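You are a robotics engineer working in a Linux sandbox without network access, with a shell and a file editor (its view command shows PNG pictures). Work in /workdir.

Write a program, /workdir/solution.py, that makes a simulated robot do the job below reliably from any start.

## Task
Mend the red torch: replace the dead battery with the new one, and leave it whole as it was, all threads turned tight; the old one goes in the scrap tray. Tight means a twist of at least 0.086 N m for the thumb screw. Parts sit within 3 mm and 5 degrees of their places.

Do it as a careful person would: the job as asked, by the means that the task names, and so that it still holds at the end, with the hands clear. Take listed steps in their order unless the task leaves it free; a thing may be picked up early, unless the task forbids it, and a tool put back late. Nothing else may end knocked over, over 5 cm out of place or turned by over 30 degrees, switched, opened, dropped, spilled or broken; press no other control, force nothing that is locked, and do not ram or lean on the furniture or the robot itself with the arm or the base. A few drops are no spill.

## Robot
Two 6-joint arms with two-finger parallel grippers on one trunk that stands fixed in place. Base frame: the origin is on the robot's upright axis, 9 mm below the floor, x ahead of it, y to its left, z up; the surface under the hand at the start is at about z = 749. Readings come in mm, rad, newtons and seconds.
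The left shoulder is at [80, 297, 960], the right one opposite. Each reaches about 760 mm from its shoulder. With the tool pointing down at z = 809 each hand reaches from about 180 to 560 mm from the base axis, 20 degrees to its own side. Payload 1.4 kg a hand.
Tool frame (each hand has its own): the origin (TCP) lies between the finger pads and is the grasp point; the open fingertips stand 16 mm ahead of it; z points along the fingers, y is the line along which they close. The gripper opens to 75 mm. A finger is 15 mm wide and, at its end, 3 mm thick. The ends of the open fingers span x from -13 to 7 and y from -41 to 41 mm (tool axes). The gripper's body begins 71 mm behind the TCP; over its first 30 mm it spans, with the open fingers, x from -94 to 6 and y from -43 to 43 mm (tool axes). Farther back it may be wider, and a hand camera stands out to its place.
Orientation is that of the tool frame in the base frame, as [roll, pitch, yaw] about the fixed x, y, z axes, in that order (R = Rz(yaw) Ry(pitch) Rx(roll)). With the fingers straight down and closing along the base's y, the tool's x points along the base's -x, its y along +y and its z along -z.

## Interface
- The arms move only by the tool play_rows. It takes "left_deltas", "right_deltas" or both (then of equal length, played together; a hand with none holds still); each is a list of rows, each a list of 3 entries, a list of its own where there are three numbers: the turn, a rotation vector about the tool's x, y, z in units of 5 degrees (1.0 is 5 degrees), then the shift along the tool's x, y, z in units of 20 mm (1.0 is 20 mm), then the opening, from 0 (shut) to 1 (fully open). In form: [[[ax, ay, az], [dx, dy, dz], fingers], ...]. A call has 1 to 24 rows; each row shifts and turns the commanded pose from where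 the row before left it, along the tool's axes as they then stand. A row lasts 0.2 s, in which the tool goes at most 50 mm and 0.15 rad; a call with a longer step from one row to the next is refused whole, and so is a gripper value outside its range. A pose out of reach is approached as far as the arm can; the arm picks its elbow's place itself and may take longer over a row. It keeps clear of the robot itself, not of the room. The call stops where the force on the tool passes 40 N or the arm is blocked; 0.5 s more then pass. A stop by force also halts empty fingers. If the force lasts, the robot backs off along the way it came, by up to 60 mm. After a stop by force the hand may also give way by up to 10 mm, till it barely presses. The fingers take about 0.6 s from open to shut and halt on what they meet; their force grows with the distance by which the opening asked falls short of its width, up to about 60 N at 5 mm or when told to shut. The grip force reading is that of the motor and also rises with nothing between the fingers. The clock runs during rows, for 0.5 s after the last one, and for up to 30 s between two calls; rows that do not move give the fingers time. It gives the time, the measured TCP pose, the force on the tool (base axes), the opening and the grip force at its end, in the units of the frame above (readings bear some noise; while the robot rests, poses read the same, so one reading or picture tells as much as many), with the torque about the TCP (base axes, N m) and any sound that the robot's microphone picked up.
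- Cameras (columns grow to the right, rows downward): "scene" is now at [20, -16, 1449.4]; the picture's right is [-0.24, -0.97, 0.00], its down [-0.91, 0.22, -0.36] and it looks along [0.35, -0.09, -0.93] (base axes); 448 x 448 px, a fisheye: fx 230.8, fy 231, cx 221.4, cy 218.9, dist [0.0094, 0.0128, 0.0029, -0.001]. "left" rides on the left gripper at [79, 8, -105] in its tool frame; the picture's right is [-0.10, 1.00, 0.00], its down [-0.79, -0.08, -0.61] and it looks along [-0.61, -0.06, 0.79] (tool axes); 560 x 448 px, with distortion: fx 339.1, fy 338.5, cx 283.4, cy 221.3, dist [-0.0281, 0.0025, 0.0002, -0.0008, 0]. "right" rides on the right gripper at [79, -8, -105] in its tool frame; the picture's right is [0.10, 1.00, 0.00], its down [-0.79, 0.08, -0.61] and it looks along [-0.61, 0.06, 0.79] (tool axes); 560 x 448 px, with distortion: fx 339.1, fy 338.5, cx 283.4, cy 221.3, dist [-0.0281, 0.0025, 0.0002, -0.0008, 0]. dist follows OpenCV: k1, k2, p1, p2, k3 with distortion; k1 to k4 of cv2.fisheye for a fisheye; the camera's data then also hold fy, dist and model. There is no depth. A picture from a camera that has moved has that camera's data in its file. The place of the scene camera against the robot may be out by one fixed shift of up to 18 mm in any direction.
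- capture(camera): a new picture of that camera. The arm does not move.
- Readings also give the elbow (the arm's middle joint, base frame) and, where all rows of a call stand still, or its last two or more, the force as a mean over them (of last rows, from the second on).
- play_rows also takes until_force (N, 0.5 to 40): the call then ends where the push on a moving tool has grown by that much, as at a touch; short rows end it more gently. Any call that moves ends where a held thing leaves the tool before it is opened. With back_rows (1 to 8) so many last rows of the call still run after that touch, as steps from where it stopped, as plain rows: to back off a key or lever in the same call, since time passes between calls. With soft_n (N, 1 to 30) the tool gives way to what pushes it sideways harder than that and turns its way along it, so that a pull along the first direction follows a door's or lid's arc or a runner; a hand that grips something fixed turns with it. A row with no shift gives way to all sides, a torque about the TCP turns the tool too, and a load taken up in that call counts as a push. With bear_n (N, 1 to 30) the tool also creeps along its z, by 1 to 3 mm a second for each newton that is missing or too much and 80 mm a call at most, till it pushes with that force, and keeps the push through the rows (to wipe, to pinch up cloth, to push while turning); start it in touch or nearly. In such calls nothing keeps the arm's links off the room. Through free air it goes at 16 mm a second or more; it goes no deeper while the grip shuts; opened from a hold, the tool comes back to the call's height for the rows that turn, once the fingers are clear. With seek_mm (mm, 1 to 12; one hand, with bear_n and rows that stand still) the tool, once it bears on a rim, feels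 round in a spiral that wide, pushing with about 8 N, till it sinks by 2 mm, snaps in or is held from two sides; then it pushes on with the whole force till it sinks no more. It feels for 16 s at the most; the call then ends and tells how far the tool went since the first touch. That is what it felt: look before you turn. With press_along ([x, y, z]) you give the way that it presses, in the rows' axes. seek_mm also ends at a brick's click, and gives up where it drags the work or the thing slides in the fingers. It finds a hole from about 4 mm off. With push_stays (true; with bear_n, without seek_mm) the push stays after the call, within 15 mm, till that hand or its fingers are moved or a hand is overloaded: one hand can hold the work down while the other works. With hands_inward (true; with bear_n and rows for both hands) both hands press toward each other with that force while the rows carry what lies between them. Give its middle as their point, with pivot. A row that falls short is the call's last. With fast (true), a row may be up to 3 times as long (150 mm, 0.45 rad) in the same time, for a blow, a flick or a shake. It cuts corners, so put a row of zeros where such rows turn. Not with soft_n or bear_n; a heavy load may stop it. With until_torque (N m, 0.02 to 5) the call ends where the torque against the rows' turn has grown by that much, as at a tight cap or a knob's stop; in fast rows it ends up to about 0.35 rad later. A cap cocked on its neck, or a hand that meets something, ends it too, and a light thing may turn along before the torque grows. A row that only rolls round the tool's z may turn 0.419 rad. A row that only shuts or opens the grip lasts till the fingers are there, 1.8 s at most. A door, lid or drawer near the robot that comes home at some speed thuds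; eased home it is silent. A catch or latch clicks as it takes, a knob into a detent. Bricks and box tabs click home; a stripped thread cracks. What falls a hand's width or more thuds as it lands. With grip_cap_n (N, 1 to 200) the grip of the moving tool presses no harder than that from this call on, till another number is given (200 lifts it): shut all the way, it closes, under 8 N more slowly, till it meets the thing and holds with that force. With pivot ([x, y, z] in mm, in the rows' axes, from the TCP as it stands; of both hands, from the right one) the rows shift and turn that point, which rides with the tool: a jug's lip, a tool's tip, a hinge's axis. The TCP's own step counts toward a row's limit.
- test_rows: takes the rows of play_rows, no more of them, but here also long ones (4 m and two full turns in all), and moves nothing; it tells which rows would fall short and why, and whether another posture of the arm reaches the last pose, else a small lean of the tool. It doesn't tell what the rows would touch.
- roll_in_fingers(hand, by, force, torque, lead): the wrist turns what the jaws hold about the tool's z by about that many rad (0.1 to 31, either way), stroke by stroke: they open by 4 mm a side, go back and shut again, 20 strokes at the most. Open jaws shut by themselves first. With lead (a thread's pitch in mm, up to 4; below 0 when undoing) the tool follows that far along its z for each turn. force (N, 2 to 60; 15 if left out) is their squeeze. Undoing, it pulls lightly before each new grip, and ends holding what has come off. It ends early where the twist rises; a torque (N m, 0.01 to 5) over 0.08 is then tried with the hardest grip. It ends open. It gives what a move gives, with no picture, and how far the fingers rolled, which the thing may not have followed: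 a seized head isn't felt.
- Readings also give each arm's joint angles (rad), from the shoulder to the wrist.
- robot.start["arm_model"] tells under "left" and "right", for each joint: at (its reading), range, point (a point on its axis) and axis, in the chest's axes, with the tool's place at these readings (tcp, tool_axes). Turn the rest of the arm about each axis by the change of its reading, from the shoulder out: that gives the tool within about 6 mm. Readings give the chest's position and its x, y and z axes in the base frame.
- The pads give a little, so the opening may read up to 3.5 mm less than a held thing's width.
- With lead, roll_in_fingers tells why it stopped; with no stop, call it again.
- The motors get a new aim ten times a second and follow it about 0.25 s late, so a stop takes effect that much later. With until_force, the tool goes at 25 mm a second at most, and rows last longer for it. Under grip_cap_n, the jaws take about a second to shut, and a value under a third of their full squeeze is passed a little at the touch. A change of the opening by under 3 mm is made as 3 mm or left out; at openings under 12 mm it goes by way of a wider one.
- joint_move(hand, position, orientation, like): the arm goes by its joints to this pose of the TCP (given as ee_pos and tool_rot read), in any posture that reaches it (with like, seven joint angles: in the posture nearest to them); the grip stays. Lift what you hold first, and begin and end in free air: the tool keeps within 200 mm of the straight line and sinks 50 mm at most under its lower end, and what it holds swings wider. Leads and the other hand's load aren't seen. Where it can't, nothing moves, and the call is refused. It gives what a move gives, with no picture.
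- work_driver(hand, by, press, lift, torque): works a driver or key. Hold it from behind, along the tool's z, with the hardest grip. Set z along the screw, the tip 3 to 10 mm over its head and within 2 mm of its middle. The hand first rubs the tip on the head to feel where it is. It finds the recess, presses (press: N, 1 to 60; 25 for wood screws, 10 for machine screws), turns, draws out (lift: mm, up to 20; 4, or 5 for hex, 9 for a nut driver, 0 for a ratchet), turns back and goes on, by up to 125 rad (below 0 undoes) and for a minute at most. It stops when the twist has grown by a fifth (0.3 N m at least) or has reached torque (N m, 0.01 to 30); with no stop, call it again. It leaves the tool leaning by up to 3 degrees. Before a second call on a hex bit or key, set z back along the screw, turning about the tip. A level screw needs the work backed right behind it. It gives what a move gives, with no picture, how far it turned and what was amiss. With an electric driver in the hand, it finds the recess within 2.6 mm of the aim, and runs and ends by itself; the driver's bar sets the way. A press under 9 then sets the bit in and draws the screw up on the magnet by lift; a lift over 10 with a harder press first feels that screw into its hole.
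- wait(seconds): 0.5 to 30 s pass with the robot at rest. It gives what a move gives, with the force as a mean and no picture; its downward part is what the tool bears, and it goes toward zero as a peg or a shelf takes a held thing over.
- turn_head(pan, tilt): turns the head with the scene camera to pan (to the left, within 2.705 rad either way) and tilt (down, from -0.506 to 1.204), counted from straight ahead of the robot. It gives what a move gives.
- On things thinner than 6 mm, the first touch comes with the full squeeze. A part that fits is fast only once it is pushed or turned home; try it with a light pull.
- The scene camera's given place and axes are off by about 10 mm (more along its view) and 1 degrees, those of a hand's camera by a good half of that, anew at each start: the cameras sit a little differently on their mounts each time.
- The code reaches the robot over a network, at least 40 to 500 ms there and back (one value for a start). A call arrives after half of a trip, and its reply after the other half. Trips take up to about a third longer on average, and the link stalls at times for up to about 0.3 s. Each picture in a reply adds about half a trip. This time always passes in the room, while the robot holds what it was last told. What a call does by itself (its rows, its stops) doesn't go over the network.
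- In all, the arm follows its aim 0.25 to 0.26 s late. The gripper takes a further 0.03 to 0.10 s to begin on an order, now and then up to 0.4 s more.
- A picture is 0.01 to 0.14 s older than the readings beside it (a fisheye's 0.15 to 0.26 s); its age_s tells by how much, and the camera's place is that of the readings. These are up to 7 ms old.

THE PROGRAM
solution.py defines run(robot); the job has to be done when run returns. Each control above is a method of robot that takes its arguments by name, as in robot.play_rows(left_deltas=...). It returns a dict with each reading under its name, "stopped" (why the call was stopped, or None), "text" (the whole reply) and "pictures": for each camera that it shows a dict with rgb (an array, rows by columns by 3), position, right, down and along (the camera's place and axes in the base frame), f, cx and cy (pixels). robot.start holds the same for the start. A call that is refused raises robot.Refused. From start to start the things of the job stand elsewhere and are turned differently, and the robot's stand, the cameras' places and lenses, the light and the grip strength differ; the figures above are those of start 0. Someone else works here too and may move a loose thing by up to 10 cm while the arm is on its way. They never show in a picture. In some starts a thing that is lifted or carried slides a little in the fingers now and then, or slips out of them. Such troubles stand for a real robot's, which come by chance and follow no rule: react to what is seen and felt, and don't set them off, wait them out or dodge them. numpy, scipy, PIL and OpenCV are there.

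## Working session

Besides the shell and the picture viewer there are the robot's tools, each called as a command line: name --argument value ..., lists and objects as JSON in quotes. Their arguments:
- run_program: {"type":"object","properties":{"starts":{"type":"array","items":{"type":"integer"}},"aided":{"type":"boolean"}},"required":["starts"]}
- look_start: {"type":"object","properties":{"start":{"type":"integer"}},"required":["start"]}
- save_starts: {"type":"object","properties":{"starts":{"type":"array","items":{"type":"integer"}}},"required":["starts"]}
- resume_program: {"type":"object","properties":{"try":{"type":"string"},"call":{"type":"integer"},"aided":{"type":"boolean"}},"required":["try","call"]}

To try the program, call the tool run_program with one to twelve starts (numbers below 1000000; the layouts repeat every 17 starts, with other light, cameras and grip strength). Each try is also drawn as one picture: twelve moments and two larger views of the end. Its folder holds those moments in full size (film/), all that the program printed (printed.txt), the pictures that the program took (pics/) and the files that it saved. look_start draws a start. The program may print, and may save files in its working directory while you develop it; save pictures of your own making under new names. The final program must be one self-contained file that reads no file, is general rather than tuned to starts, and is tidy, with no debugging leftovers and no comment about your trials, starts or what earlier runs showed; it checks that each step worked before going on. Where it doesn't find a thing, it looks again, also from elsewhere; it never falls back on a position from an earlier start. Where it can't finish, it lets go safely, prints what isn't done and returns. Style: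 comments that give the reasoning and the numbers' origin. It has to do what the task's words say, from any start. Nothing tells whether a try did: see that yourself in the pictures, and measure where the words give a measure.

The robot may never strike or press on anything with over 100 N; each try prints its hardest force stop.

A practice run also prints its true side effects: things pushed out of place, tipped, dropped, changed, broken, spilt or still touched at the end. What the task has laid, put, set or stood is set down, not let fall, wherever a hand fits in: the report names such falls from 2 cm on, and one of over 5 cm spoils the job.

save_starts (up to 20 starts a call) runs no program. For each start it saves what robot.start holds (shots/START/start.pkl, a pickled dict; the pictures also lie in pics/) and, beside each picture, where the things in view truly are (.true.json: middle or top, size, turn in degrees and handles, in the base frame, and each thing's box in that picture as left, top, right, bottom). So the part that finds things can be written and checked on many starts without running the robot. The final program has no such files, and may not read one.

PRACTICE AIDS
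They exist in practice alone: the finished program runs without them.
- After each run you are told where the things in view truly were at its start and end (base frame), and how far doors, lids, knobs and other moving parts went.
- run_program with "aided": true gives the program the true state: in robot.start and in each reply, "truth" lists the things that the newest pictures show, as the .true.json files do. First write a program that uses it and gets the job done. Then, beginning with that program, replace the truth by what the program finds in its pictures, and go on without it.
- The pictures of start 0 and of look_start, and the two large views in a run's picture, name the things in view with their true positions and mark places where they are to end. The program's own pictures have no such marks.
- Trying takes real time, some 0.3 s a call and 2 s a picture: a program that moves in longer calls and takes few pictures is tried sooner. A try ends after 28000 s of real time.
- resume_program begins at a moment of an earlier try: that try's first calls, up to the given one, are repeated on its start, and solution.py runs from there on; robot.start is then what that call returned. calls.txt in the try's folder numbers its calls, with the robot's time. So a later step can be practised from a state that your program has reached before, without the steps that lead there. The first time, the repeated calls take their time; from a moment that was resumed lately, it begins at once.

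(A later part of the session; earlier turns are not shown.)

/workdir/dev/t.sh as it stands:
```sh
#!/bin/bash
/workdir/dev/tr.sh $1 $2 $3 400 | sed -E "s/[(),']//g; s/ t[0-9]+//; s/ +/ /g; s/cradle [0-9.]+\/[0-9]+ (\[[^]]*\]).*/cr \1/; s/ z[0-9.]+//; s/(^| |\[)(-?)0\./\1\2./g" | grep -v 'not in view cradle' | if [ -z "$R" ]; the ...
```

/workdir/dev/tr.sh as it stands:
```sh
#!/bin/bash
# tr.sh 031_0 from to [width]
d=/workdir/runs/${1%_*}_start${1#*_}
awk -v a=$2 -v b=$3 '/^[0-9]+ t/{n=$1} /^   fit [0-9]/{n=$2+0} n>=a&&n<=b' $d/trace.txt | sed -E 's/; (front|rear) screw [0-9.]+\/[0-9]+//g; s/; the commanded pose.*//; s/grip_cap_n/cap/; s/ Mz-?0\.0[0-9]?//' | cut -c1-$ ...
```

run_program --starts '[400,401,402,404,405,407,408,409,411,413,415,416]' --aided true

```text
start 400: the program ran to its end; ended at 938 s after 667 calls; force stops 0; side effects: none; picture: runs/079_start400/film.png
truly, at the start (base frame, mm): new battery middle [628.0, -94.0, 755.0], turned 80.0 degrees; case cover middle [468.0, 95.0, 799.0], turned -51.0 degrees; grip clip middle [483.0, 153.0, 783.0], turned -51.0 degrees; thumb screw middle [393.0, 165.0, 798.0], turned -51.0 degrees; thumb screw middle [482.0, 55.0, 798.0], turned -51.0 degrees; scrap tray top [484.0, -145.0, 744.0], turned -51.0 degrees; scrap tray middle [484.0, -145.0, 752.0], turned -51.0 degrees; torch body middle [468.0, 95.0, 776.0], turned -51.0 degrees; brown mailer right inner wall middle [153.0, 335.0, 741.0], turned to -0.0 degrees (shut 90.0, open 0.0); brown mailer right back ear middle [165.0, 449.0, 741.0], turned to 0.0 degrees (shut 90.0, open 0.0); leaflet middle [677.0, 292.0, 872.0], turned -37.0 degrees; brown mailer right lid wing middle [224.0, 507.0, 741.0], turned to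 0.0 degrees (shut 90.0, open 0.0)
truly, at the end (base frame, mm): case cover middle [468.0, 94.0, 799.0], turned -51.0 degrees; grip clip middle [483.0, 152.0, 783.0], turned -51.0 degrees; thumb screw middle [483.0, 54.0, 798.0], turned -137.0 degrees; dead battery middle [484.0, -147.0, 759.0], turned -50.0 degrees; scrap tray top [484.0, -145.0, 744.0], turned -51.0 degrees; brown mailer right lid wing middle [224.0, 507.0, 741.0], turned to 0.0 degrees (shut 90.0, open 0.0); brown mailer right back ear middle [165.0, 449.0, 741.0], turned to 0.0 degrees (shut 90.0, open 0.0); brown mailer right inner wall middle [153.0, 335.0, 741.0], turned to -0.0 degrees (shut 90.0, open 0.0); brown mailer lid middle [164.0, 581.0, 741.0], turned to -0.0 degrees (shut 90.0, open 0.0); brown mailer tuck flap middle [225.0, 630.0, 741.0], turned to -0.0 degrees (shut 90.0, open 0.0); brown mailer back wall middle [101.0, 530.0, 741.0], turned to -0.0 degrees (shut 90.0, open 0.0); scrap tray middle [484.0, -145.0, 752.0], turned -51.0 degrees; brown mailer middle [37.0, 477.0, 741.0], turned -51.0 degrees; leaflet middle [363.0, 762.0, 872.0], turned -51.0 degrees; brown mailer left back ear middle [35.0, 608.0, 741.0], turned to 0.0 degrees (shut 90.0, open 0.0); leaflet middle [677.0, 292.0, 872.0], turned -37.0 degrees
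truly, parts that move: brown mailer right inner wall turns from 90 (shut) to 0 (open) degrees: -0 at the start, -0 to -0 on the way, -0 at the end; brown mailer right back ear turns from 90 (shut) to 0 (open) degrees: 0 at the start, 0 to 0 on the way, 0 at the end; brown mailer right lid wing turns from 90 (shut) to 0 (open) degrees: 0 at the start, 0 to 0 on the way, 0 at the end; brown mailer lid turns from 90 (shut) to 0 (open) degrees: -0 at the start, -0 to -0 on the way, -0 at the end; brown mailer tuck flap turns from 90 (shut) to 0 (open) degrees: -0 at the start, -0 to -0 on the way, -0 at the end; brown mailer back wall turns from 90 (shut) to 0 (open) degrees: -0 at the start, -0 to -0 on the way, -0 at the end; brown mailer left lid wing turns from 90 (shut) to 0 (open) degrees: 0 at the start, 0 to 0 on the way, 0 at the end; brown mailer right wall top turns from 90 (shut) to 0 (open) degrees: -0 at the start, -0 to -0 on the way, -0 at the end

start 401: the program ran to its end; ended at 1160 s after 866 calls; force stops 0; side effects: none; picture: runs/079_start401/film.png
truly, at the start (base frame, mm): new battery middle [633.0, -301.0, 755.0], turned -145.0 degrees; case cover middle [451.0, -87.0, 800.0], turned -84.0 degrees; grip clip middle [495.0, -46.0, 783.0], turned -84.0 degrees; thumb screw middle [426.0, 13.0, 799.0], turned -84.0 degrees; thumb screw middle [441.0, -128.0, 799.0], turned -84.0 degrees; scrap tray top [333.0, -297.0, 744.0], turned -84.0 degrees; scrap tray middle [333.0, -297.0, 753.0], turned -84.0 degrees; torch body middle [451.0, -87.0, 777.0], turned -84.0 degrees; brown mailer right inner wall middle [318.0, 286.0, 742.0], turned to -0.0 degrees (shut 90.0, open 0.0); brown mailer right wall top middle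 [314.0, 320.0, 742.0], turned to -0.0 degrees (shut 90.0, open 0.0); brown mailer right outer wall middle [311.0, 355.0, 742.0], turned to -0.0 degrees (shut 90.0, open 0.0); brown mailer right front ear middle [228.0, 359.0, 742.0], turned to -0.0 degrees (shut 90.0, open 0.0); brown mailer right back ear middle [391.0, 376.0, 742.0], turned to 0.0 degrees (shut 90.0, open 0.0)
truly, at the end (base frame, mm): case cover middle [451.0, -87.0, 800.0], turned -84.0 degrees; grip clip middle [495.0, -47.0, 783.0], turned -84.0 degrees; thumb screw middle [427.0, 13.0, 799.0], turned -22.0 degrees; thumb screw middle [440.0, -128.0, 799.0], turned 173.0 degrees; dead battery middle [332.0, -302.0, 759.0], turned -84.0 degrees; scrap tray top [333.0, -297.0, 744.0], turned -84.0 degrees; scrap tray middle [333.0, -297.0, 753.0], turned -84.0 degrees; brown mailer middle [299.0, 469.0, 742.0], turned -84.0 degrees; brown mailer right outer wall middle [311.0, 355.0, 742.0], turned to -0.0 degrees (shut 90.0, open 0.0); brown mailer right wall top middle [314.0, 320.0, 742.0], turned to -0.0 degrees (shut 90.0, open 0.0); brown mailer right front ear middle [228.0, 359.0, 742.0], turned to -0.0 degrees (shut 90.0, open 0.0); brown mailer right back ear middle [391.0, 376.0, 742.0], turned to 0.0 degrees (shut 90.0, open 0.0); brown mailer front wall middle [217.0, 460.0, 742.0], turned to 0.0 degrees (shut 90.0, open 0.0); brown mailer back wall middle [382.0, 478.0, 742.0], turned to -0.0 degrees (shut 90.0, open 0.0); brown mailer right inner wall middle [318.0, 286.0, 742.0], turned to -0.0 degrees (shut 90.0, open 0.0); brown mailer right lid wing middle [472.0, 392.0, 742.0], turned to 0.0 degrees (shut 90.0, open 0.0)
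truly, parts that move: brown mailer right inner wall turns from 90 (shut) to 0 (open) degrees: -0 at the start, -0 to -0 on the way, -0 at the end; brown mailer right wall top turns from 90 (shut) to 0 (open) degrees: -0 at the start, -0 to -0 on the way, -0 at the end; brown mailer right outer wall turns from 90 (shut) to 0 (open) degrees: -0 at the start, -0 to -0 on the way, -0 at the end; brown mailer right front ear turns from 90 (shut) to 0 (open) degrees: -0 at the start, -0 to -0 on the way, -0 at the end; brown mailer right back ear turns from 90 (shut) to 0 (open) degrees: 0 at the start, 0 to 0 on the way, 0 at the end; brown mailer back wall turns from 90 (shut) to 0 (open) degrees: -0 at the start, -0 to -0 on the way, -0 at the end; brown mailer front wall turns from 90 (shut) to 0 (open) degrees: 0 at the start, 0 to 0 on the way, 0 at the end; brown mailer right lid wing turns from 90 (shut) to 0 (open) degrees: 0 at the start, 0 to 0 on the way, 0 at the end

start 402: the program ran to its end; ended at 913 s after 654 calls; force stops 0; side effects: none; picture: runs/079_start402/film.png
truly, at the start (base frame, mm): new battery middle [648.0, 61.0, 758.0], turned 60.0 degrees; case cover middle [479.0, 145.0, 802.0], turned -50.0 degrees; grip clip middle [492.0, 203.0, 786.0], turned -50.0 degrees; thumb screw middle [403.0, 215.0, 801.0], turned -50.0 degrees; thumb screw middle [493.0, 105.0, 801.0], turned -50.0 degrees; scrap tray top [496.0, -95.0, 747.0], turned -50.0 degrees; torch body middle [479.0, 145.0, 780.0], turned -50.0 degrees; scrap tray middle [496.0, -95.0, 755.0], turned -50.0 degrees; brown mailer right inner wall middle [161.0, 383.0, 744.0], turned to -0.0 degrees (shut 90.0, open 0.0)
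truly, at the end (base frame, mm): case cover middle [478.0, 146.0, 802.0], turned -51.0 degrees; grip clip middle [492.0, 203.0, 786.0], turned -50.0 degrees; thumb screw middle [402.0, 215.0, 801.0], turned -159.0 degrees; thumb screw middle [492.0, 105.0, 801.0], turned 29.0 degrees; dead battery middle [495.0, -94.0, 762.0], turned -50.0 degrees; scrap tray top [496.0, -95.0, 747.0], turned -50.0 degrees; brown mailer right inner wall middle [161.0, 383.0, 744.0], turned to -0.0 degrees (shut 90.0, open 0.0); brown mailer right back ear middle [173.0, 498.0, 744.0], turned to 0.0 degrees (shut 90.0, open 0.0); brown mailer right lid wing middle [232.0, 556.0, 744.0], turned to 0.0 degrees (shut 90.0, open 0.0); brown mailer lid middle [171.0, 630.0, 744.0], turned to -0.0 degrees (shut 90.0, open 0.0); scrap tray middle [496.0, -95.0, 755.0], turned -50.0 degrees; brown mailer tuck flap middle [231.0, 679.0, 744.0], turned to -0.0 degrees (shut 90.0, open 0.0); brown mailer middle [44.0, 525.0, 744.0], turned -50.0 degrees; leaflet middle [669.0, 395.0, 875.0], turned -45.0 degrees; brown mailer front wall middle [-19.0, 472.0, 744.0], turned to 0.0 degrees (shut 90.0, open 0.0); torch body middle [478.0, 145.0, 780.0], turned -51.0 degrees
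truly, parts that move: brown mailer right inner wall turns from 90 (shut) to 0 (open) degrees: -0 at the start, -0 to -0 on the way, -0 at the end; brown mailer right lid wing turns from 90 (shut) to 0 (open) degrees: 0 at the start, 0 to 0 on the way, 0 at the end; brown mailer lid turns from 90 (shut) to 0 (open) degrees: -0 at the start, -0 to -0 on the way, -0 at the end; brown mailer back wall turns from 90 (shut) to 0 (open) degrees: -0 at the start, -0 to -0 on the way, -0 at the end; brown mailer front wall turns from 90 (shut) to 0 (open) degrees: 0 at the start, 0 to 0 on the way, 0 at the end; brown mailer left lid wing turns from 90 (shut) to 0 (open) degrees: 0 at the start, 0 to 0 on the way, 0 at the end; brown mailer right back ear turns from 90 (shut) to 0 (open) degrees: 0 at the start, 0 to 0 on the way, 0 at the end; brown mailer tuck flap turns from 90 (shut) to 0 (open) degrees: -0 at the start, -0 to -0 on the way, -0 at the end
266  stopped in row 4 (right hand): the held thing left the tool

start 404: the program ran to its end; ended at 1233 s after 794 calls; force stops 0; side effects: none; picture: runs/079_start404/film.png
truly, at the start (base frame, mm): new battery middle [717.0, 6.0, 760.0], turned 4.0 degrees; case cover middle [478.0, 69.0, 805.0], turned -42.0 degrees; grip clip middle [483.0, 128.0, 789.0], turned -42.0 degrees; thumb screw middle [392.0, 126.0, 804.0], turned -42.0 degrees; thumb screw middle [498.0, 31.0, 804.0], turned -42.0 degrees; scrap tray top [532.0, -166.0, 749.0], turned -42.0 degrees; scrap tray middle [532.0, -166.0, 758.0], turned -42.0 degrees; torch body middle [478.0, 69.0, 782.0], turned -42.0 degrees; brown mailer right lid wing middle [171.0, 437.0, 747.0], turned to 0.0 degrees (shut 90.0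, open 0.0)
truly, at the end (base frame, mm): case cover middle [477.0, 69.0, 805.0], turned -41.0 degrees; grip clip middle [482.0, 128.0, 789.0], turned -41.0 degrees; thumb screw middle [391.0, 126.0, 804.0], turned -177.0 degrees; thumb screw middle [498.0, 31.0, 804.0], turned -49.0 degrees; dead battery middle [534.0, -170.0, 765.0], turned -42.0 degrees; scrap tray top [532.0, -166.0, 749.0], turned -42.0 degrees; brown mailer right lid wing middle [171.0, 437.0, 747.0], turned to 0.0 degrees (shut 90.0, open 0.0); brown mailer tuck flap middle [152.0, 558.0, 747.0], turned to -0.0 degrees (shut 90.0, open 0.0); brown mailer lid middle [100.0, 500.0, 747.0], turned to -0.0 degrees (shut 90.0, open 0.0); leaflet middle [267.0, 710.0, 878.0], turned -42.0 degrees; brown mailer back wall middle [46.0, 439.0, 747.0], turned to -0.0 degrees (shut 90.0, open 0.0); brown mailer left lid wing middle [29.0, 563.0, 747.0], turned to 0.0 degrees (shut 90.0, open 0.0); scrap tray middle [532.0, -166.0, 758.0], turned -42.0 degrees; brown mailer left back ear middle [-32.0, 506.0, 747.0], turned to 0.0 degrees (shut 90.0, open 0.0)
truly, parts that move: brown mailer right lid wing turns from 90 (shut) to 0 (open) degrees: 0 at the start, 0 to 0 on the way, 0 at the end; brown mailer tuck flap turns from 90 (shut) to 0 (open) degrees: -0 at the start, -0 to -0 on the way, -0 at the end; brown mailer lid turns from 90 (shut) to 0 (open) degrees: -0 at the start, -0 to -0 on the way, -0 at the end; brown mailer back wall turns from 90 (shut) to 0 (open) degrees: -0 at the start, -0 to -0 on the way, -0 at the end; brown mailer left lid wing turns from 90 (shut) to 0 (open) degrees: 0 at the start, 0 to 0 on the way, 0 at the end; brown mailer left back ear turns from 90 (shut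) to 0 (open) degrees: 0 at the start, 0 to 0 on the way, 0 at the end; brown mailer right inner wall turns from 90 (shut) to 0 (open) degrees: -0 at the start, -0 to -0 on the way, -0 at the end; brown mailer right wall top turns from 90 (shut) to 0 (open) degrees: -0 at the start, -0 to -0 on the way, -0 at the end

start 405: the program ran to its end; ended at 1165 s after 669 calls; force stops 0; side effects: none; picture: runs/079_start405/film.png
truly, at the start (base frame, mm): new battery middle [679.0, -26.0, 764.0], turned 146.0 degrees; case cover middle [472.0, 124.0, 808.0], turned -42.0 degrees; grip clip middle [477.0, 183.0, 792.0], turned -42.0 degrees; thumb screw middle [387.0, 182.0, 807.0], turned -42.0 degrees; scrap tray top [524.0, -111.0, 753.0], turned -42.0 degrees; torch body middle [472.0, 124.0, 785.0], turned -42.0 degrees; scrap tray middle [524.0, -111.0, 761.0], turned -42.0 degrees; leaflet middle [701.0, 262.0, 881.0], turned -27.0 degrees
truly, at the end (base frame, mm): case cover middle [472.0, 124.0, 808.0], turned -42.0 degrees; grip clip middle [477.0, 183.0, 792.0], turned -42.0 degrees; thumb screw middle [386.0, 182.0, 807.0], turned -172.0 degrees; thumb screw middle [491.0, 86.0, 807.0], turned 91.0 degrees; dead battery middle [525.0, -112.0, 768.0], turned -42.0 degrees; scrap tray top [524.0, -111.0, 753.0], turned -42.0 degrees; brown mailer right lid wing middle [169.0, 495.0, 750.0], turned to 0.0 degrees (shut 90.0, open 0.0); brown mailer lid middle [98.0, 559.0, 750.0], turned to -0.0 degrees (shut 90.0, open 0.0); brown mailer tuck flap middle [151.0, 616.0, 750.0], turned to -0.0 degrees (shut 90.0, open 0.0); brown mailer back wall middle [44.0, 499.0, 750.0], turned to -0.0 degrees (shut 90.0, open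 0.0); leaflet middle [268.0, 767.0, 881.0], turned -42.0 degrees; brown mailer middle [-12.0, 437.0, 750.0], turned -42.0 degrees; torch body middle [471.0, 124.0, 785.0], turned -42.0 degrees; brown mailer left lid wing middle [28.0, 622.0, 750.0], turned to 0.0 degrees (shut 90.0, open 0.0); scrap tray middle [524.0, -111.0, 761.0], turned -42.0 degrees; brown mailer left back ear middle [-33.0, 566.0, 750.0], turned to 0.0 degrees (shut 90.0, open 0.0)
truly, parts that move: brown mailer lid turns from 90 (shut) to 0 (open) degrees: -0 at the start, -0 to -0 on the way, -0 at the end; brown mailer tuck flap turns from 90 (shut) to 0 (open) degrees: -0 at the start, -0 to -0 on the way, -0 at the end; brown mailer back wall turns from 90 (shut) to 0 (open) degrees: -0 at the start, -0 to -0 on the way, -0 at the end; brown mailer left lid wing turns from 90 (shut) to 0 (open) degrees: 0 at the start, 0 to 0 on the way, 0 at the end; brown mailer left back ear turns from 90 (shut) to 0 (open) degrees: 0 at the start, 0 to 0 on the way, 0 at the end; brown mailer front wall turns from 90 (shut) to 0 (open) degrees: 0 at the start, 0 to 0 on the way, 0 at the end; brown mailer right lid wing turns from 90 (shut) to 0 (open) degrees: 0 at the start, 0 to 0 on the way, 0 at the end; brown mailer right inner wall turns from 90 (shut) to 0 (open) degrees: -0 at the start, -0 to -0 on the way, -0 at the end

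start 407: the program ran to its end; ended at 958 s after 642 calls; force stops 0; side effects: none; picture: runs/079_start407/film.png
truly, at the start (base frame, mm): new battery middle [642.0, 160.0, 754.0], turned 121.0 degrees; case cover middle [450.0, 148.0, 799.0], turned -38.0 degrees; grip clip middle [452.0, 208.0, 783.0], turned -38.0 degrees; thumb screw middle [361.0, 200.0, 798.0], turned -38.0 degrees; thumb screw middle [473.0, 112.0, 798.0], turned -38.0 degrees; scrap tray top [518.0, -83.0, 743.0], turned -38.0 degrees; torch body middle [450.0, 148.0, 776.0], turned -38.0 degrees; scrap tray middle [518.0, -83.0, 752.0], turned -38.0 degrees; leaflet middle [612.0, 400.0, 872.0], turned -42.0 degrees; brown mailer right lid wing middle [122.0, 497.0, 741.0], turned to 0.0 degrees (shut 90.0, open 0.0)
truly, at the end (base frame, mm): case cover middle [450.0, 149.0, 799.0], turned -38.0 degrees; grip clip middle [451.0, 208.0, 783.0], turned -39.0 degrees; thumb screw middle [361.0, 200.0, 798.0], turned -168.0 degrees; thumb screw middle [473.0, 112.0, 798.0], turned -65.0 degrees; dead battery middle [519.0, -83.0, 759.0], turned -38.0 degrees; scrap tray top [518.0, -83.0, 743.0], turned -38.0 degrees; brown mailer right lid wing middle [122.0, 497.0, 741.0], turned to 0.0 degrees (shut 90.0, open 0.0); leaflet middle [612.0, 400.0, 872.0], turned -42.0 degrees; brown mailer tuck flap middle [95.0, 617.0, 741.0], turned to -0.0 degrees (shut 90.0, open 0.0); brown mailer lid middle [47.0, 556.0, 741.0], turned to -0.0 degrees (shut 90.0, open 0.0); torch body middle [450.0, 149.0, 776.0], turned -38.0 degrees; brown mailer back wall middle [-3.0, 492.0, 741.0], turned to -0.0 degrees (shut 90.0, open 0.0); leaflet middle [201.0, 776.0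, 872.0], turned -38.0 degrees
truly, parts that move: brown mailer right lid wing turns from 90 (shut) to 0 (open) degrees: 0 at the start, 0 to 0 on the way, 0 at the end; brown mailer tuck flap turns from 90 (shut) to 0 (open) degrees: -0 at the start, -0 to -0 on the way, -0 at the end; brown mailer lid turns from 90 (shut) to 0 (open) degrees: -0 at the start, -0 to -0 on the way, -0 at the end; brown mailer back wall turns from 90 (shut) to 0 (open) degrees: -0 at the start, -0 to -0 on the way, -0 at the end; brown mailer right inner wall turns from 90 (shut) to 0 (open) degrees: -0 at the start, -0 to -0 on the way, -0 at the end; brown mailer right wall top turns from 90 (shut) to 0 (open) degrees: -0 at the start, -0 to -0 on the way, -0 at the end; brown mailer right back ear turns from 90 (shut) to 0 (open) degrees: 0 at the start, 0 to 0 on the way, 0 at the end; brown mailer left lid wing turns from 90 (shut) to 0 (open) degrees: 0 at the start, 0 to 0 on the way, 0 at the end

start 408: the program ran to its end; ended at 1030 s after 654 calls; force stops 0; side effects: none; picture: runs/079_start408/film.png
truly, at the start (base frame, mm): new battery middle [593.0, -122.0, 751.0], turned -117.0 degrees; case cover middle [435.0, 94.0, 795.0], turned -51.0 degrees; grip clip middle [449.0, 152.0, 779.0], turned -51.0 degrees; thumb screw middle [360.0, 163.0, 794.0], turned -51.0 degrees; thumb screw middle [450.0, 54.0, 794.0], turned -51.0 degrees; scrap tray top [452.0, -146.0, 740.0], turned -51.0 degrees; torch body middle [435.0, 94.0, 773.0], turned -51.0 degrees; scrap tray middle [452.0, -146.0, 748.0], turned -51.0 degrees; leaflet middle [687.0, 265.0, 869.0], turned -57.0 degrees
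truly, at the end (base frame, mm): case cover middle [435.0, 94.0, 795.0], turned -51.0 degrees; grip clip middle [448.0, 152.0, 779.0], turned -51.0 degrees; thumb screw middle [449.0, 54.0, 794.0], turned -39.0 degrees; dead battery middle [454.0, -149.0, 755.0], turned -51.0 degrees; scrap tray top [452.0, -146.0, 740.0], turned -51.0 degrees; brown mailer right lid wing middle [189.0, 505.0, 737.0], turned to 0.0 degrees (shut 90.0, open 0.0); scrap tray middle [452.0, -146.0, 748.0], turned -51.0 degrees; brown mailer lid middle [129.0, 578.0, 737.0], turned to -0.0 degrees (shut 90.0, open 0.0); brown mailer tuck flap middle [189.0, 628.0, 737.0], turned to -0.0 degrees (shut 90.0, open 0.0); brown mailer back wall middle [66.0, 527.0, 737.0], turned to -0.0 degrees (shut 90.0, open 0.0); leaflet middle [327.0, 760.0, 869.0], turned -51.0 degrees; brown mailer middle [2.0, 474.0, 737.0], turned -51.0 degrees; brown mailer left lid wing middle [69.0, 652.0, 737.0], turned to 0.0 degrees (shut 90.0, open 0.0); brown mailer left back ear middle [0.0, 605.0, 737.0], turned to 0.0 degrees (shut 90.0, open 0.0); torch body middle [435.0, 94.0, 773.0], turned -51.0 degrees; leaflet middle [687.0, 265.0, 869.0], turned -57.0 degrees
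truly, parts that move: brown mailer lid turns from 90 (shut) to 0 (open) degrees: -0 at the start, -0 to -0 on the way, -0 at the end; brown mailer tuck flap turns from 90 (shut) to 0 (open) degrees: -0 at the start, -0 to -0 on the way, -0 at the end; brown mailer back wall turns from 90 (shut) to 0 (open) degrees: -0 at the start, -0 to -0 on the way, -0 at the end; brown mailer left lid wing turns from 90 (shut) to 0 (open) degrees: 0 at the start, 0 to 0 on the way, 0 at the end; brown mailer left back ear turns from 90 (shut) to 0 (open) degrees: 0 at the start, 0 to 0 on the way, 0 at the end; brown mailer right lid wing turns from 90 (shut) to 0 (open) degrees: 0 at the start, 0 to 0 on the way, 0 at the end; brown mailer right back ear turns from 90 (shut) to 0 (open) degrees: 0 at the start, 0 to 0 on the way, 0 at the end; brown mailer right inner wall turns from 90 (shut) to 0 (open) degrees: -0 at the start, -0 to -0 on the way, -0 at the end

start 409: the program ran to its end; ended at 1039 s after 757 calls; force stops 0; side effects: none; picture: runs/079_start409/film.png
truly, at the start (base frame, mm): new battery middle [636.0, 26.0, 763.0], turned -160.0 degrees; case cover middle [467.0, 171.0, 808.0], turned -47.0 degrees; grip clip middle [477.0, 230.0, 791.0], turned -47.0 degrees; thumb screw middle [387.0, 235.0, 807.0], turned -47.0 degrees; thumb screw middle [484.0, 132.0, 807.0], turned -47.0 degrees; scrap tray top [500.0, -67.0, 752.0], turned -47.0 degrees; torch body middle [467.0, 171.0, 785.0], turned -47.0 degrees; scrap tray middle [500.0, -67.0, 761.0], turned -47.0 degrees; leaflet middle [627.0, 430.0, 881.0], turned -44.0 degrees
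truly, at the end (base frame, mm): case cover middle [467.0, 171.0, 808.0], turned -47.0 degrees; grip clip middle [477.0, 230.0, 791.0], turned -46.0 degrees; thumb screw middle [484.0, 132.0, 807.0], turned -111.0 degrees; dead battery middle [504.0, -68.0, 767.0], turned -47.0 degrees; scrap tray top [500.0, -67.0, 752.0], turned -47.0 degrees; brown mailer right lid wing middle [195.0, 565.0, 750.0], turned to 0.0 degrees (shut 90.0, open 0.0); brown mailer right back ear middle [139.0, 503.0, 750.0], turned to 0.0 degrees (shut 90.0, open 0.0); leaflet middle [627.0, 430.0, 881.0], turned -44.0 degrees; scrap tray middle [500.0, -67.0, 761.0], turned -47.0 degrees; brown mailer lid middle [130.0, 635.0, 750.0], turned to -0.0 degrees (shut 90.0, open 0.0); brown mailer back wall middle [70.0, 579.0, 750.0], turned to -0.0 degrees (shut 90.0, open 0.0); brown mailer tuck flap middle [186.0, 688.0, 750.0], turned to -0.0 degrees (shut 90.0, open 0.0); torch body middle [467.0, 171.0, 785.0], turned -47.0 degrees; brown mailer middle [10.0, 522.0, 750.0], turned -47.0 degrees; brown mailer front wall middle [-51.0, 465.0, 750.0], turned to 0.0 degrees (shut 90.0, open 0.0); leaflet middle [315.0, 829.0, 881.0], turned -47.0 degrees
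truly, parts that move: brown mailer lid turns from 90 (shut) to 0 (open) degrees: -0 at the start, -0 to -0 on the way, -0 at the end; brown mailer back wall turns from 90 (shut) to 0 (open) degrees: -0 at the start, -0 to -0 on the way, -0 at the end; brown mailer front wall turns from 90 (shut) to 0 (open) degrees: 0 at the start, 0 to 0 on the way, 0 at the end; brown mailer left lid wing turns from 90 (shut) to 0 (open) degrees: 0 at the start, 0 to 0 on the way, 0 at the end; brown mailer right inner wall turns from 90 (shut) to 0 (open) degrees: -0 at the start, -0 to -0 on the way, -0 at the end; brown mailer right lid wing turns from 90 (shut) to 0 (open) degrees: 0 at the start, 0 to 0 on the way, 0 at the end; brown mailer right back ear turns from 90 (shut) to 0 (open) degrees: 0 at the start, 0 to 0 on the way, 0 at the end; brown mailer tuck flap turns from 90 (shut) to 0 (open) degrees: -0 at the start, -0 to -0 on the way, -0 at the end
405 the cover isn't on its seat
439 the cover isn't on its seat
475 the cover isn't on its seat

start 411: the program ran to its end; ended at 1090 s after 628 calls; force stops 0; side effects: none; picture: runs/079_start411/film.png
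truly, at the start (base frame, mm): new battery middle [609.0, 179.0, 765.0], turned -48.0 degrees; case cover middle [464.0, 163.0, 809.0], turned -42.0 degrees; grip clip middle [469.0, 223.0, 793.0], turned -42.0 degrees; thumb screw middle [378.0, 220.0, 808.0], turned -42.0 degrees; scrap tray top [517.0, -71.0, 754.0], turned -42.0 degrees; torch body middle [464.0, 163.0, 786.0], turned -42.0 degrees; scrap tray middle [517.0, -71.0, 762.0], turned -42.0 degrees; brown mailer right lid wing middle [158.0, 532.0, 751.0], turned to 0.0 degrees (shut 90.0, open 0.0); brown mailer back wall middle [33.0, 535.0, 751.0], turned to -0.0 degrees (shut 90.0, open 0.0); brown mailer middle [-23.0, 473.0, 751.0], turned -42.0 degrees
truly, at the end (base frame, mm): case cover middle [463.0, 163.0, 809.0], turned -42.0 degrees; grip clip middle [468.0, 223.0, 793.0], turned -42.0 degrees; thumb screw middle [483.0, 126.0, 808.0], turned -99.0 degrees; dead battery middle [517.0, -73.0, 769.0], turned -42.0 degrees; scrap tray top [517.0, -71.0, 754.0], turned -42.0 degrees; brown mailer right lid wing middle [158.0, 532.0, 751.0], turned to 0.0 degrees (shut 90.0, open 0.0); brown mailer lid middle [87.0, 596.0, 751.0], turned to -0.0 degrees (shut 90.0, open 0.0); brown mailer tuck flap middle [139.0, 653.0, 751.0], turned to -0.0 degrees (shut 90.0, open 0.0); brown mailer back wall middle [33.0, 535.0, 751.0], turned to -0.0 degrees (shut 90.0, open 0.0); torch body middle [463.0, 163.0, 786.0], turned -42.0 degrees; brown mailer middle [-23.0, 473.0, 751.0], turned -42.0 degrees; leaflet middle [255.0, 805.0, 882.0], turned -42.0 degrees; scrap tray middle [517.0, -71.0, 762.0], turned -42.0 degrees; leaflet middle [713.0, 353.0, 882.0], turned -41.0 degrees
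truly, parts that move: brown mailer right lid wing turns from 90 (shut) to 0 (open) degrees: 0 at the start, 0 to 0 on the way, 0 at the end; brown mailer back wall turns from 90 (shut) to 0 (open) degrees: -0 at the start, -0 to -0 on the way, -0 at the end; brown mailer lid turns from 90 (shut) to 0 (open) degrees: -0 at the start, -0 to -0 on the way, -0 at the end; brown mailer tuck flap turns from 90 (shut) to 0 (open) degrees: -0 at the start, -0 to -0 on the way, -0 at the end; brown mailer left lid wing turns from 90 (shut) to 0 (open) degrees: 0 at the start, 0 to 0 on the way, 0 at the end; brown mailer right inner wall turns from 90 (shut) to 0 (open) degrees: -0 at the start, -0 to -0 on the way, -0 at the end; brown mailer right wall top turns from 90 (shut) to 0 (open) degrees: -0 at the start, -0 to -0 on the way, -0 at the end; brown mailer right outer wall turns from 90 (shut) to 0 (open) degrees: -0 at the start, -0 to -0 on the way, -0 at the end

start 413: the program ran to its end; ended at 906 s after 620 calls; force stops 0; side effects: none; picture: runs/079_start413/film.png
truly, at the start (base frame, mm): new battery middle [649.0, 103.0, 751.0], turned 139.0 degrees; case cover middle [395.0, 186.0, 796.0], turned -40.0 degrees; grip clip middle [398.0, 245.0, 779.0], turned -40.0 degrees; thumb screw middle [308.0, 240.0, 795.0], turned -40.0 degrees; thumb screw middle [417.0, 149.0, 795.0], turned -40.0 degrees; scrap tray top [533.0, 21.0, 740.0], turned 24.0 degrees; torch body middle [395.0, 186.0, 773.0], turned -40.0 degrees; leaflet middle [510.0, 438.0, 869.0], turned -51.0 degrees; scrap tray middle [533.0, 21.0, 749.0], turned 24.0 degrees; brown mailer right lid wing middle [75.0, 542.0, 738.0], turned to 0.0 degrees (shut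 90.0, open 0.0)
truly, at the end (base frame, mm): case cover middle [395.0, 186.0, 796.0], turned -40.0 degrees; grip clip middle [398.0, 245.0, 779.0], turned -40.0 degrees; thumb screw middle [417.0, 149.0, 795.0], turned -132.0 degrees; dead battery middle [530.0, 24.0, 755.0], turned 24.0 degrees; scrap tray top [533.0, 21.0, 740.0], turned 24.0 degrees; leaflet middle [510.0, 438.0, 869.0], turned -51.0 degrees; torch body middle [395.0, 186.0, 773.0], turned -40.0 degrees; brown mailer tuck flap middle [52.0, 663.0, 738.0], turned to -0.0 degrees (shut 90.0, open 0.0); brown mailer lid middle [2.0, 603.0, 738.0], turned to -0.0 degrees (shut 90.0, open 0.0); scrap tray middle [533.0, 21.0, 749.0], turned 24.0 degrees; brown mailer back wall middle [-50.0, 540.0, 738.0], turned to -0.0 degrees (shut 90.0, open 0.0)
truly, parts that move: brown mailer right lid wing turns from 90 (shut) to 0 (open) degrees: 0 at the start, 0 to 0 on the way, 0 at the end; brown mailer tuck flap turns from 90 (shut) to 0 (open) degrees: -0 at the start, -0 to -0 on the way, -0 at the end; brown mailer lid turns from 90 (shut) to 0 (open) degrees: -0 at the start, -0 to -0 on the way, -0 at the end; brown mailer back wall turns from 90 (shut) to 0 (open) degrees: -0 at the start, -0 to -0 on the way, -0 at the end; brown mailer front wall turns from 90 (shut) to 0 (open) degrees: 0 at the start, 0 to 0 on the way, 0 at the end; brown mailer left lid wing turns from 90 (shut) to 0 (open) degrees: 0 at the start, 0 to 0 on the way, 0 at the end

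start 415: the program ran to its end; ended at 351 s after 245 calls; force stops 0; side effects: wt keeper is still touched; wt case is still touched; picture: runs/079_start415/film.png
truly, at the start (base frame, mm): new battery middle [569.0, -100.0, 750.0], turned -81.0 degrees; case cover middle [427.0, 72.0, 794.0], turned -45.0 degrees; grip clip middle [436.0, 131.0, 778.0], turned -45.0 degrees; thumb screw middle [345.0, 134.0, 793.0], turned -45.0 degrees; thumb screw middle [445.0, 33.0, 793.0], turned -45.0 degrees; scrap tray top [465.0, -166.0, 739.0], turned -45.0 degrees; scrap tray middle [465.0, -166.0, 747.0], turned -45.0 degrees; torch body middle [427.0, 72.0, 771.0], turned -45.0 degrees; brown mailer right lid wing middle [145.0, 459.0, 736.0], turned to 0.0 degrees (shut 90.0, open 0.0); leaflet middle [260.0, 726.0, 867.0], turned -45.0 degrees; brown mailer tuck flap middle [134.0, 582.0, 736.0], turned to -0.0 degrees (shut 90.0, open 0.0); brown mailer lid middle [79.0, 527.0, 736.0], turned to -0.0 degrees (shut 90.0, open 0.0); brown mailer back wall middle [21.0, 470.0, 736.0], turned to -0.0 degrees (shut 90.0, open 0.0); brown mailer left lid wing middle [12.0, 595.0, 736.0], turned to 0.0 degrees (shut 90.0, open 0.0); brown mailer middle [-38.0, 412.0, 736.0], turned -45.0 degrees; brown mailer left back ear middle [-52.0, 542.0, 736.0], turned to 0.0 degrees (shut 90.0, open 0.0)
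truly, at the end (base frame, mm): new battery middle [569.0, -100.0, 750.0], turned -81.0 degrees; side lamp middle [438.0, 225.0, 739.0], turned -60.0 degrees; case cover middle [335.0, -19.0, 754.0], turned -45.0 degrees; battery keeper middle [298.0, 223.0, 751.0], turned -46.0 degrees; grip clip middle [345.0, 39.0, 746.0], turned -45.0 degrees; thumb screw middle [319.0, 295.0, 761.0], turned -108.0 degrees; thumb screw middle [355.0, 259.0, 761.0], turned -20.0 degrees; dead battery middle [396.0, 83.0, 773.0], turned -45.0 degrees; scrap tray top [465.0, -166.0, 739.0], turned -45.0 degrees; torch body middle [429.0, 71.0, 771.0], turned -45.0 degrees; leaflet middle [616.0, 268.0, 867.0], turned -57.0 degrees; scrap tray middle [465.0, -166.0, 747.0], turned -45.0 degrees; brown mailer back wall middle [21.0, 470.0, 736.0], turned to -0.0 degrees (shut 90.0, open 0.0); brown mailer lid middle [79.0, 527.0, 736.0], turned to -0.0 degrees (shut 90.0, open 0.0); brown mailer middle [-38.0, 412.0, 736.0], turned -45.0 degrees; brown mailer tuck flap middle [134.0, 582.0, 736.0], turned to -0.0 degrees (shut 90.0, open 0.0)
truly, parts that move: brown mailer right lid wing turns from 90 (shut) to 0 (open) degrees: 0 at the start, 0 to 0 on the way, 0 at the end; brown mailer tuck flap turns from 90 (shut) to 0 (open) degrees: -0 at the start, -0 to -0 on the way, -0 at the end; brown mailer lid turns from 90 (shut) to 0 (open) degrees: -0 at the start, -0 to -0 on the way, -0 at the end; brown mailer back wall turns from 90 (shut) to 0 (open) degrees: -0 at the start, -0 to -0 on the way, -0 at the end; brown mailer left lid wing turns from 90 (shut) to 0 (open) degrees: 0 at the start, 0 to 0 on the way, 0 at the end; brown mailer left back ear turns from 90 (shut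) to 0 (open) degrees: 0 at the start, 0 to 0 on the way, 0 at the end; brown mailer right inner wall turns from 90 (shut) to 0 (open) degrees: -0 at the start, -0 to -0 on the way, -0 at the end; brown mailer right wall top turns from 90 (shut) to 0 (open) degrees: -0 at the start, -0 to -0 on the way, -0 at the end
224 something is in the way under the keeper
231 something is in the way under the keeper
238 something is in the way under the keeper
245 something is in the way under the keeper
FAILED RuntimeError('too many')

start 416: the program ran to its end; ended at 1007 s after 651 calls; force stops 0; side effects: none; picture: runs/079_start416/film.png
truly, at the start (base frame, mm): new battery middle [467.0, 218.0, 755.0], turned -5.0 degrees; case cover middle [386.0, 132.0, 799.0], turned -44.0 degrees; grip clip middle [393.0, 191.0, 783.0], turned -44.0 degrees; thumb screw middle [302.0, 192.0, 798.0], turned -44.0 degrees; thumb screw middle [405.0, 94.0, 798.0], turned -44.0 degrees; scrap tray top [581.0, -4.0, 744.0], turned -3.0 degrees; torch body middle [386.0, 132.0, 777.0], turned -44.0 degrees; leaflet middle [603.0, 346.0, 873.0], turned -47.0 degrees; scrap tray middle [581.0, -4.0, 752.0], turned -3.0 degrees
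truly, at the end (base frame, mm): case cover middle [386.0, 133.0, 799.0], turned -44.0 degrees; grip clip middle [393.0, 192.0, 783.0], turned -44.0 degrees; thumb screw middle [405.0, 95.0, 798.0], turned -142.0 degrees; dead battery middle [567.0, -5.0, 759.0], turned -3.0 degrees; scrap tray top [581.0, -4.0, 744.0], turned -3.0 degrees; leaflet middle [603.0, 346.0, 873.0], turned -47.0 degrees; torch body middle [386.0, 133.0, 777.0], turned -44.0 degrees; brown mailer lid middle [23.0, 576.0, 741.0], turned to -0.0 degrees (shut 90.0, open 0.0); leaflet middle [198.0, 781.0, 873.0], turned -44.0 degrees; brown mailer back wall middle [-33.0, 517.0, 741.0], turned to -0.0 degrees (shut 90.0, open 0.0); scrap tray middle [581.0, -4.0, 752.0], turned -3.0 degrees
truly, parts that move: brown mailer tuck flap turns from 90 (shut) to 0 (open) degrees: -0 at the start, -0 to -0 on the way, -0 at the end; brown mailer lid turns from 90 (shut) to 0 (open) degrees: -0 at the start, -0 to -0 on the way, -0 at the end; brown mailer back wall turns from 90 (shut) to 0 (open) degrees: -0 at the start, -0 to -0 on the way, -0 at the end; brown mailer right lid wing turns from 90 (shut) to 0 (open) degrees: 0 at the start, 0 to 0 on the way, 0 at the end; brown mailer front wall turns from 90 (shut) to 0 (open) degrees: 0 at the start, 0 to 0 on the way, 0 at the end; brown mailer left lid wing turns from 90 (shut) to 0 (open) degrees: 0 at the start, 0 to 0 on the way, 0 at the end
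```

```bash
cd /workdir && grep SNAP runs/079_start415/trace.txt; dev/t.sh 079_415 195 232 200
```

```text
== SNAP 23 1 torch, the tray and the new battery (61 s)
== SNAP 99 2 front screw out (223 s)
== SNAP 165 3 rear screw out (359 s)
== SNAP 183 4 cover off (383 s)
== SNAP 203 5 side lamp out (403 s)
== SNAP 224 trouble (435 s)
== SNAP 231 trouble (445 s)
== SNAP 238 trouble (454 s)
== SNAP 245 trouble (463 s)
== SNAP 245 end (463 s)
 fit 195l .95 cr [-.0 .0 .1 -.1 .0 .0]
 fit 195l .98 lamp .98/110 [-.3 -.1 .1 -.1 -.2 .5]
196 L9 tip[-90.2 130.5 23.7] push[.1 -.2 .1] o33.3 g28 
 fit 197l .85 cr [-.8 .4 -.8 .0 -.1 .0]
 fit 197l 1.00 lamp 1.00/170 [.1 -.1 -.1 .0 -.2 .2]
198 L1 tip[-89.5 129.0 11.6] push[-.1 .2 -.3] o33.3 g27 
199 L2 tip[-91.8 126.4 2.8] push[.0 -.0 -1.6] o33.3 g27 
200 L1 tip[-91.7 126.6 3.7] push[-.1 .1 -.4] o33.3 g27 
201 L2 tip[-92.3 126.6 3.7] push[-.1 .1 -.3] o47.3 g0 
202 L2 tip[-93.2 127.1 50.0] push[.1 .1 -.6] o47.3 g0 
 fit 203l .89 cr [-.4 -.3 -.1 -.0 -.1 -.1]
 fit 203l .99 lamp .99/177 [-1.3 .7 -.4 -.2 .3 .4]
== SNAP 203 5 side lamp out 403 s
 > plan dead battery left 0 36 0 0 0 21 197 -126 -0
 > plan new battery right 0 0 0 0 10 20 -33 1 0
 > plan keeper left 0 0 0 0 0 41 -200 30 0
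204 L6 tip[-70.5 -1.5 96.9] push[-.0 .2 -.5] o32.3 g0 
 fit 205l .84 cr [-.1 -1.1 .4 -.2 -.1 -.1]
206 L2 tip[-71.8 .2 69.7] push[.1 -.0 -.6] o32.3 g0 
 fit 207l .85 cr [-.1 1.1 .0 .0 -.1 .1]
208 L2 tip[-73.2 .8 56.1] push[-.1 .0 -.1] o32.3 g0 
209 L1 tip[-71.3 .7 55.5] push[.0 .1 -.0] o32.3 g0 
210 L2 tip[-70.7 1.2 55.9] push[-.0 .0 -.2] o27.3 g0 
211 L5 tip[-72.9 1.7 50.6] push[-.0 -.2 -6.6] o27.3 g0 
212 L2 cap=60 tip[-73.0 .5 50.8] push[.0 -.0 -6.8] o21.0 g57 
213 L2 tip[-74.8 .5 53.2] push[.5 -.2 -8.1] o21.0 g57 
214 L2 tip[-77.4 .9 55.4] push[.9 -.3 -9.5] o21.0 g57 
215 L6 tip[-72.8 -.2 52.0] push[-.2 .0 -7.4] o21.0 g56 {heard: pop}
216 L7 tip[-73.0 .3 53.2] push[.1 -.0 .0] o21.0 g57 
217 L7 tip[-72.8 .7 77.3] push[.1 -.1 .5] o21.0 g57 
 fit 218l .86 cr [-.3 -.1 .4 -.1 -.1 -.1]
 > out 25.86 .5 .9 40.2 -.4 .1 .0
 fit 219l .85 cr [.0 -.0 .2 -.1 -.1 -.0]
 fit 219l .35 NO keeper .35/83 [-.6 -.0 -.1 .0 -.1 .0]
 fit 219l .80 keeper .80/82 [-.2 -.0 -1.4 .1 2.9 -.1]
220 L1 tip[-73.1 1.2 91.4] push[-.1 -.0 .4] o21.0 g57 
221 L6 tip[-197.1 29.6 22.4] push[-.4 .1 -1.5] o21.0 g57 
 fit 222l .93 cr [-.8 .0 .0 -.0 .0 .0]
 fit 222l .68 keeper .68/89 [-.5 .1 1.2 .2 1.9 -.2]
223 L2 tip[-194.5 28.4 17.6] push[-1.8 .9 -7.9] o21.0 g57 
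224 L2 tip[-193.4 27.6 15.3] push[-3.1 .8 -13.6] o21.0 g56 
Trying to take the batterys keeper off: something is in the way under the keeper.
 > at lower < set_down < put_aside
== SNAP 224 trouble 435 s
225 L6 tip[-193.7 27.5 25.8] push[.5 .0 3.2] o21.0 g57 
 fit 226l .89 cr [.1 -.9 .4 -.0 .0 -.1]
 fit 226l .52 keeper .52/88 [-.2 -.0 .4 -.1 .6 -.0]
227 L1 tip[-194.0 29.4 38.8] push[.3 -.6 2.2] o21.0 g57 
228 L2 tip[-198.9 30.5 16.9] push[.6 -.2 1.6] o21.0 g57 
 fit 229l .97 cr [-.5 .3 -.1 -.0 .0 .0]
 fit 229l .82 keeper .82/89 [-.4 -.0 .9 -.0 .8 -.0]
230 L1 tip[-198.0 29.6 13.1] push[-.7 .2 -4.9] o21.0 g57 
231 L2 tip[-197.5 29.2 11.8] push[-2.0 .3 -11.7] o21.0 g56 
Trying to take the batterys keeper off: something is in the way under the keeper.
 > at lower < set_down < empty_hand < free_hands < recover
== SNAP 231 trouble 445 s
232 L6 tip[-196.7 29.4 21.7] push[.5 -.2 3.5] o21.0 g56 
```

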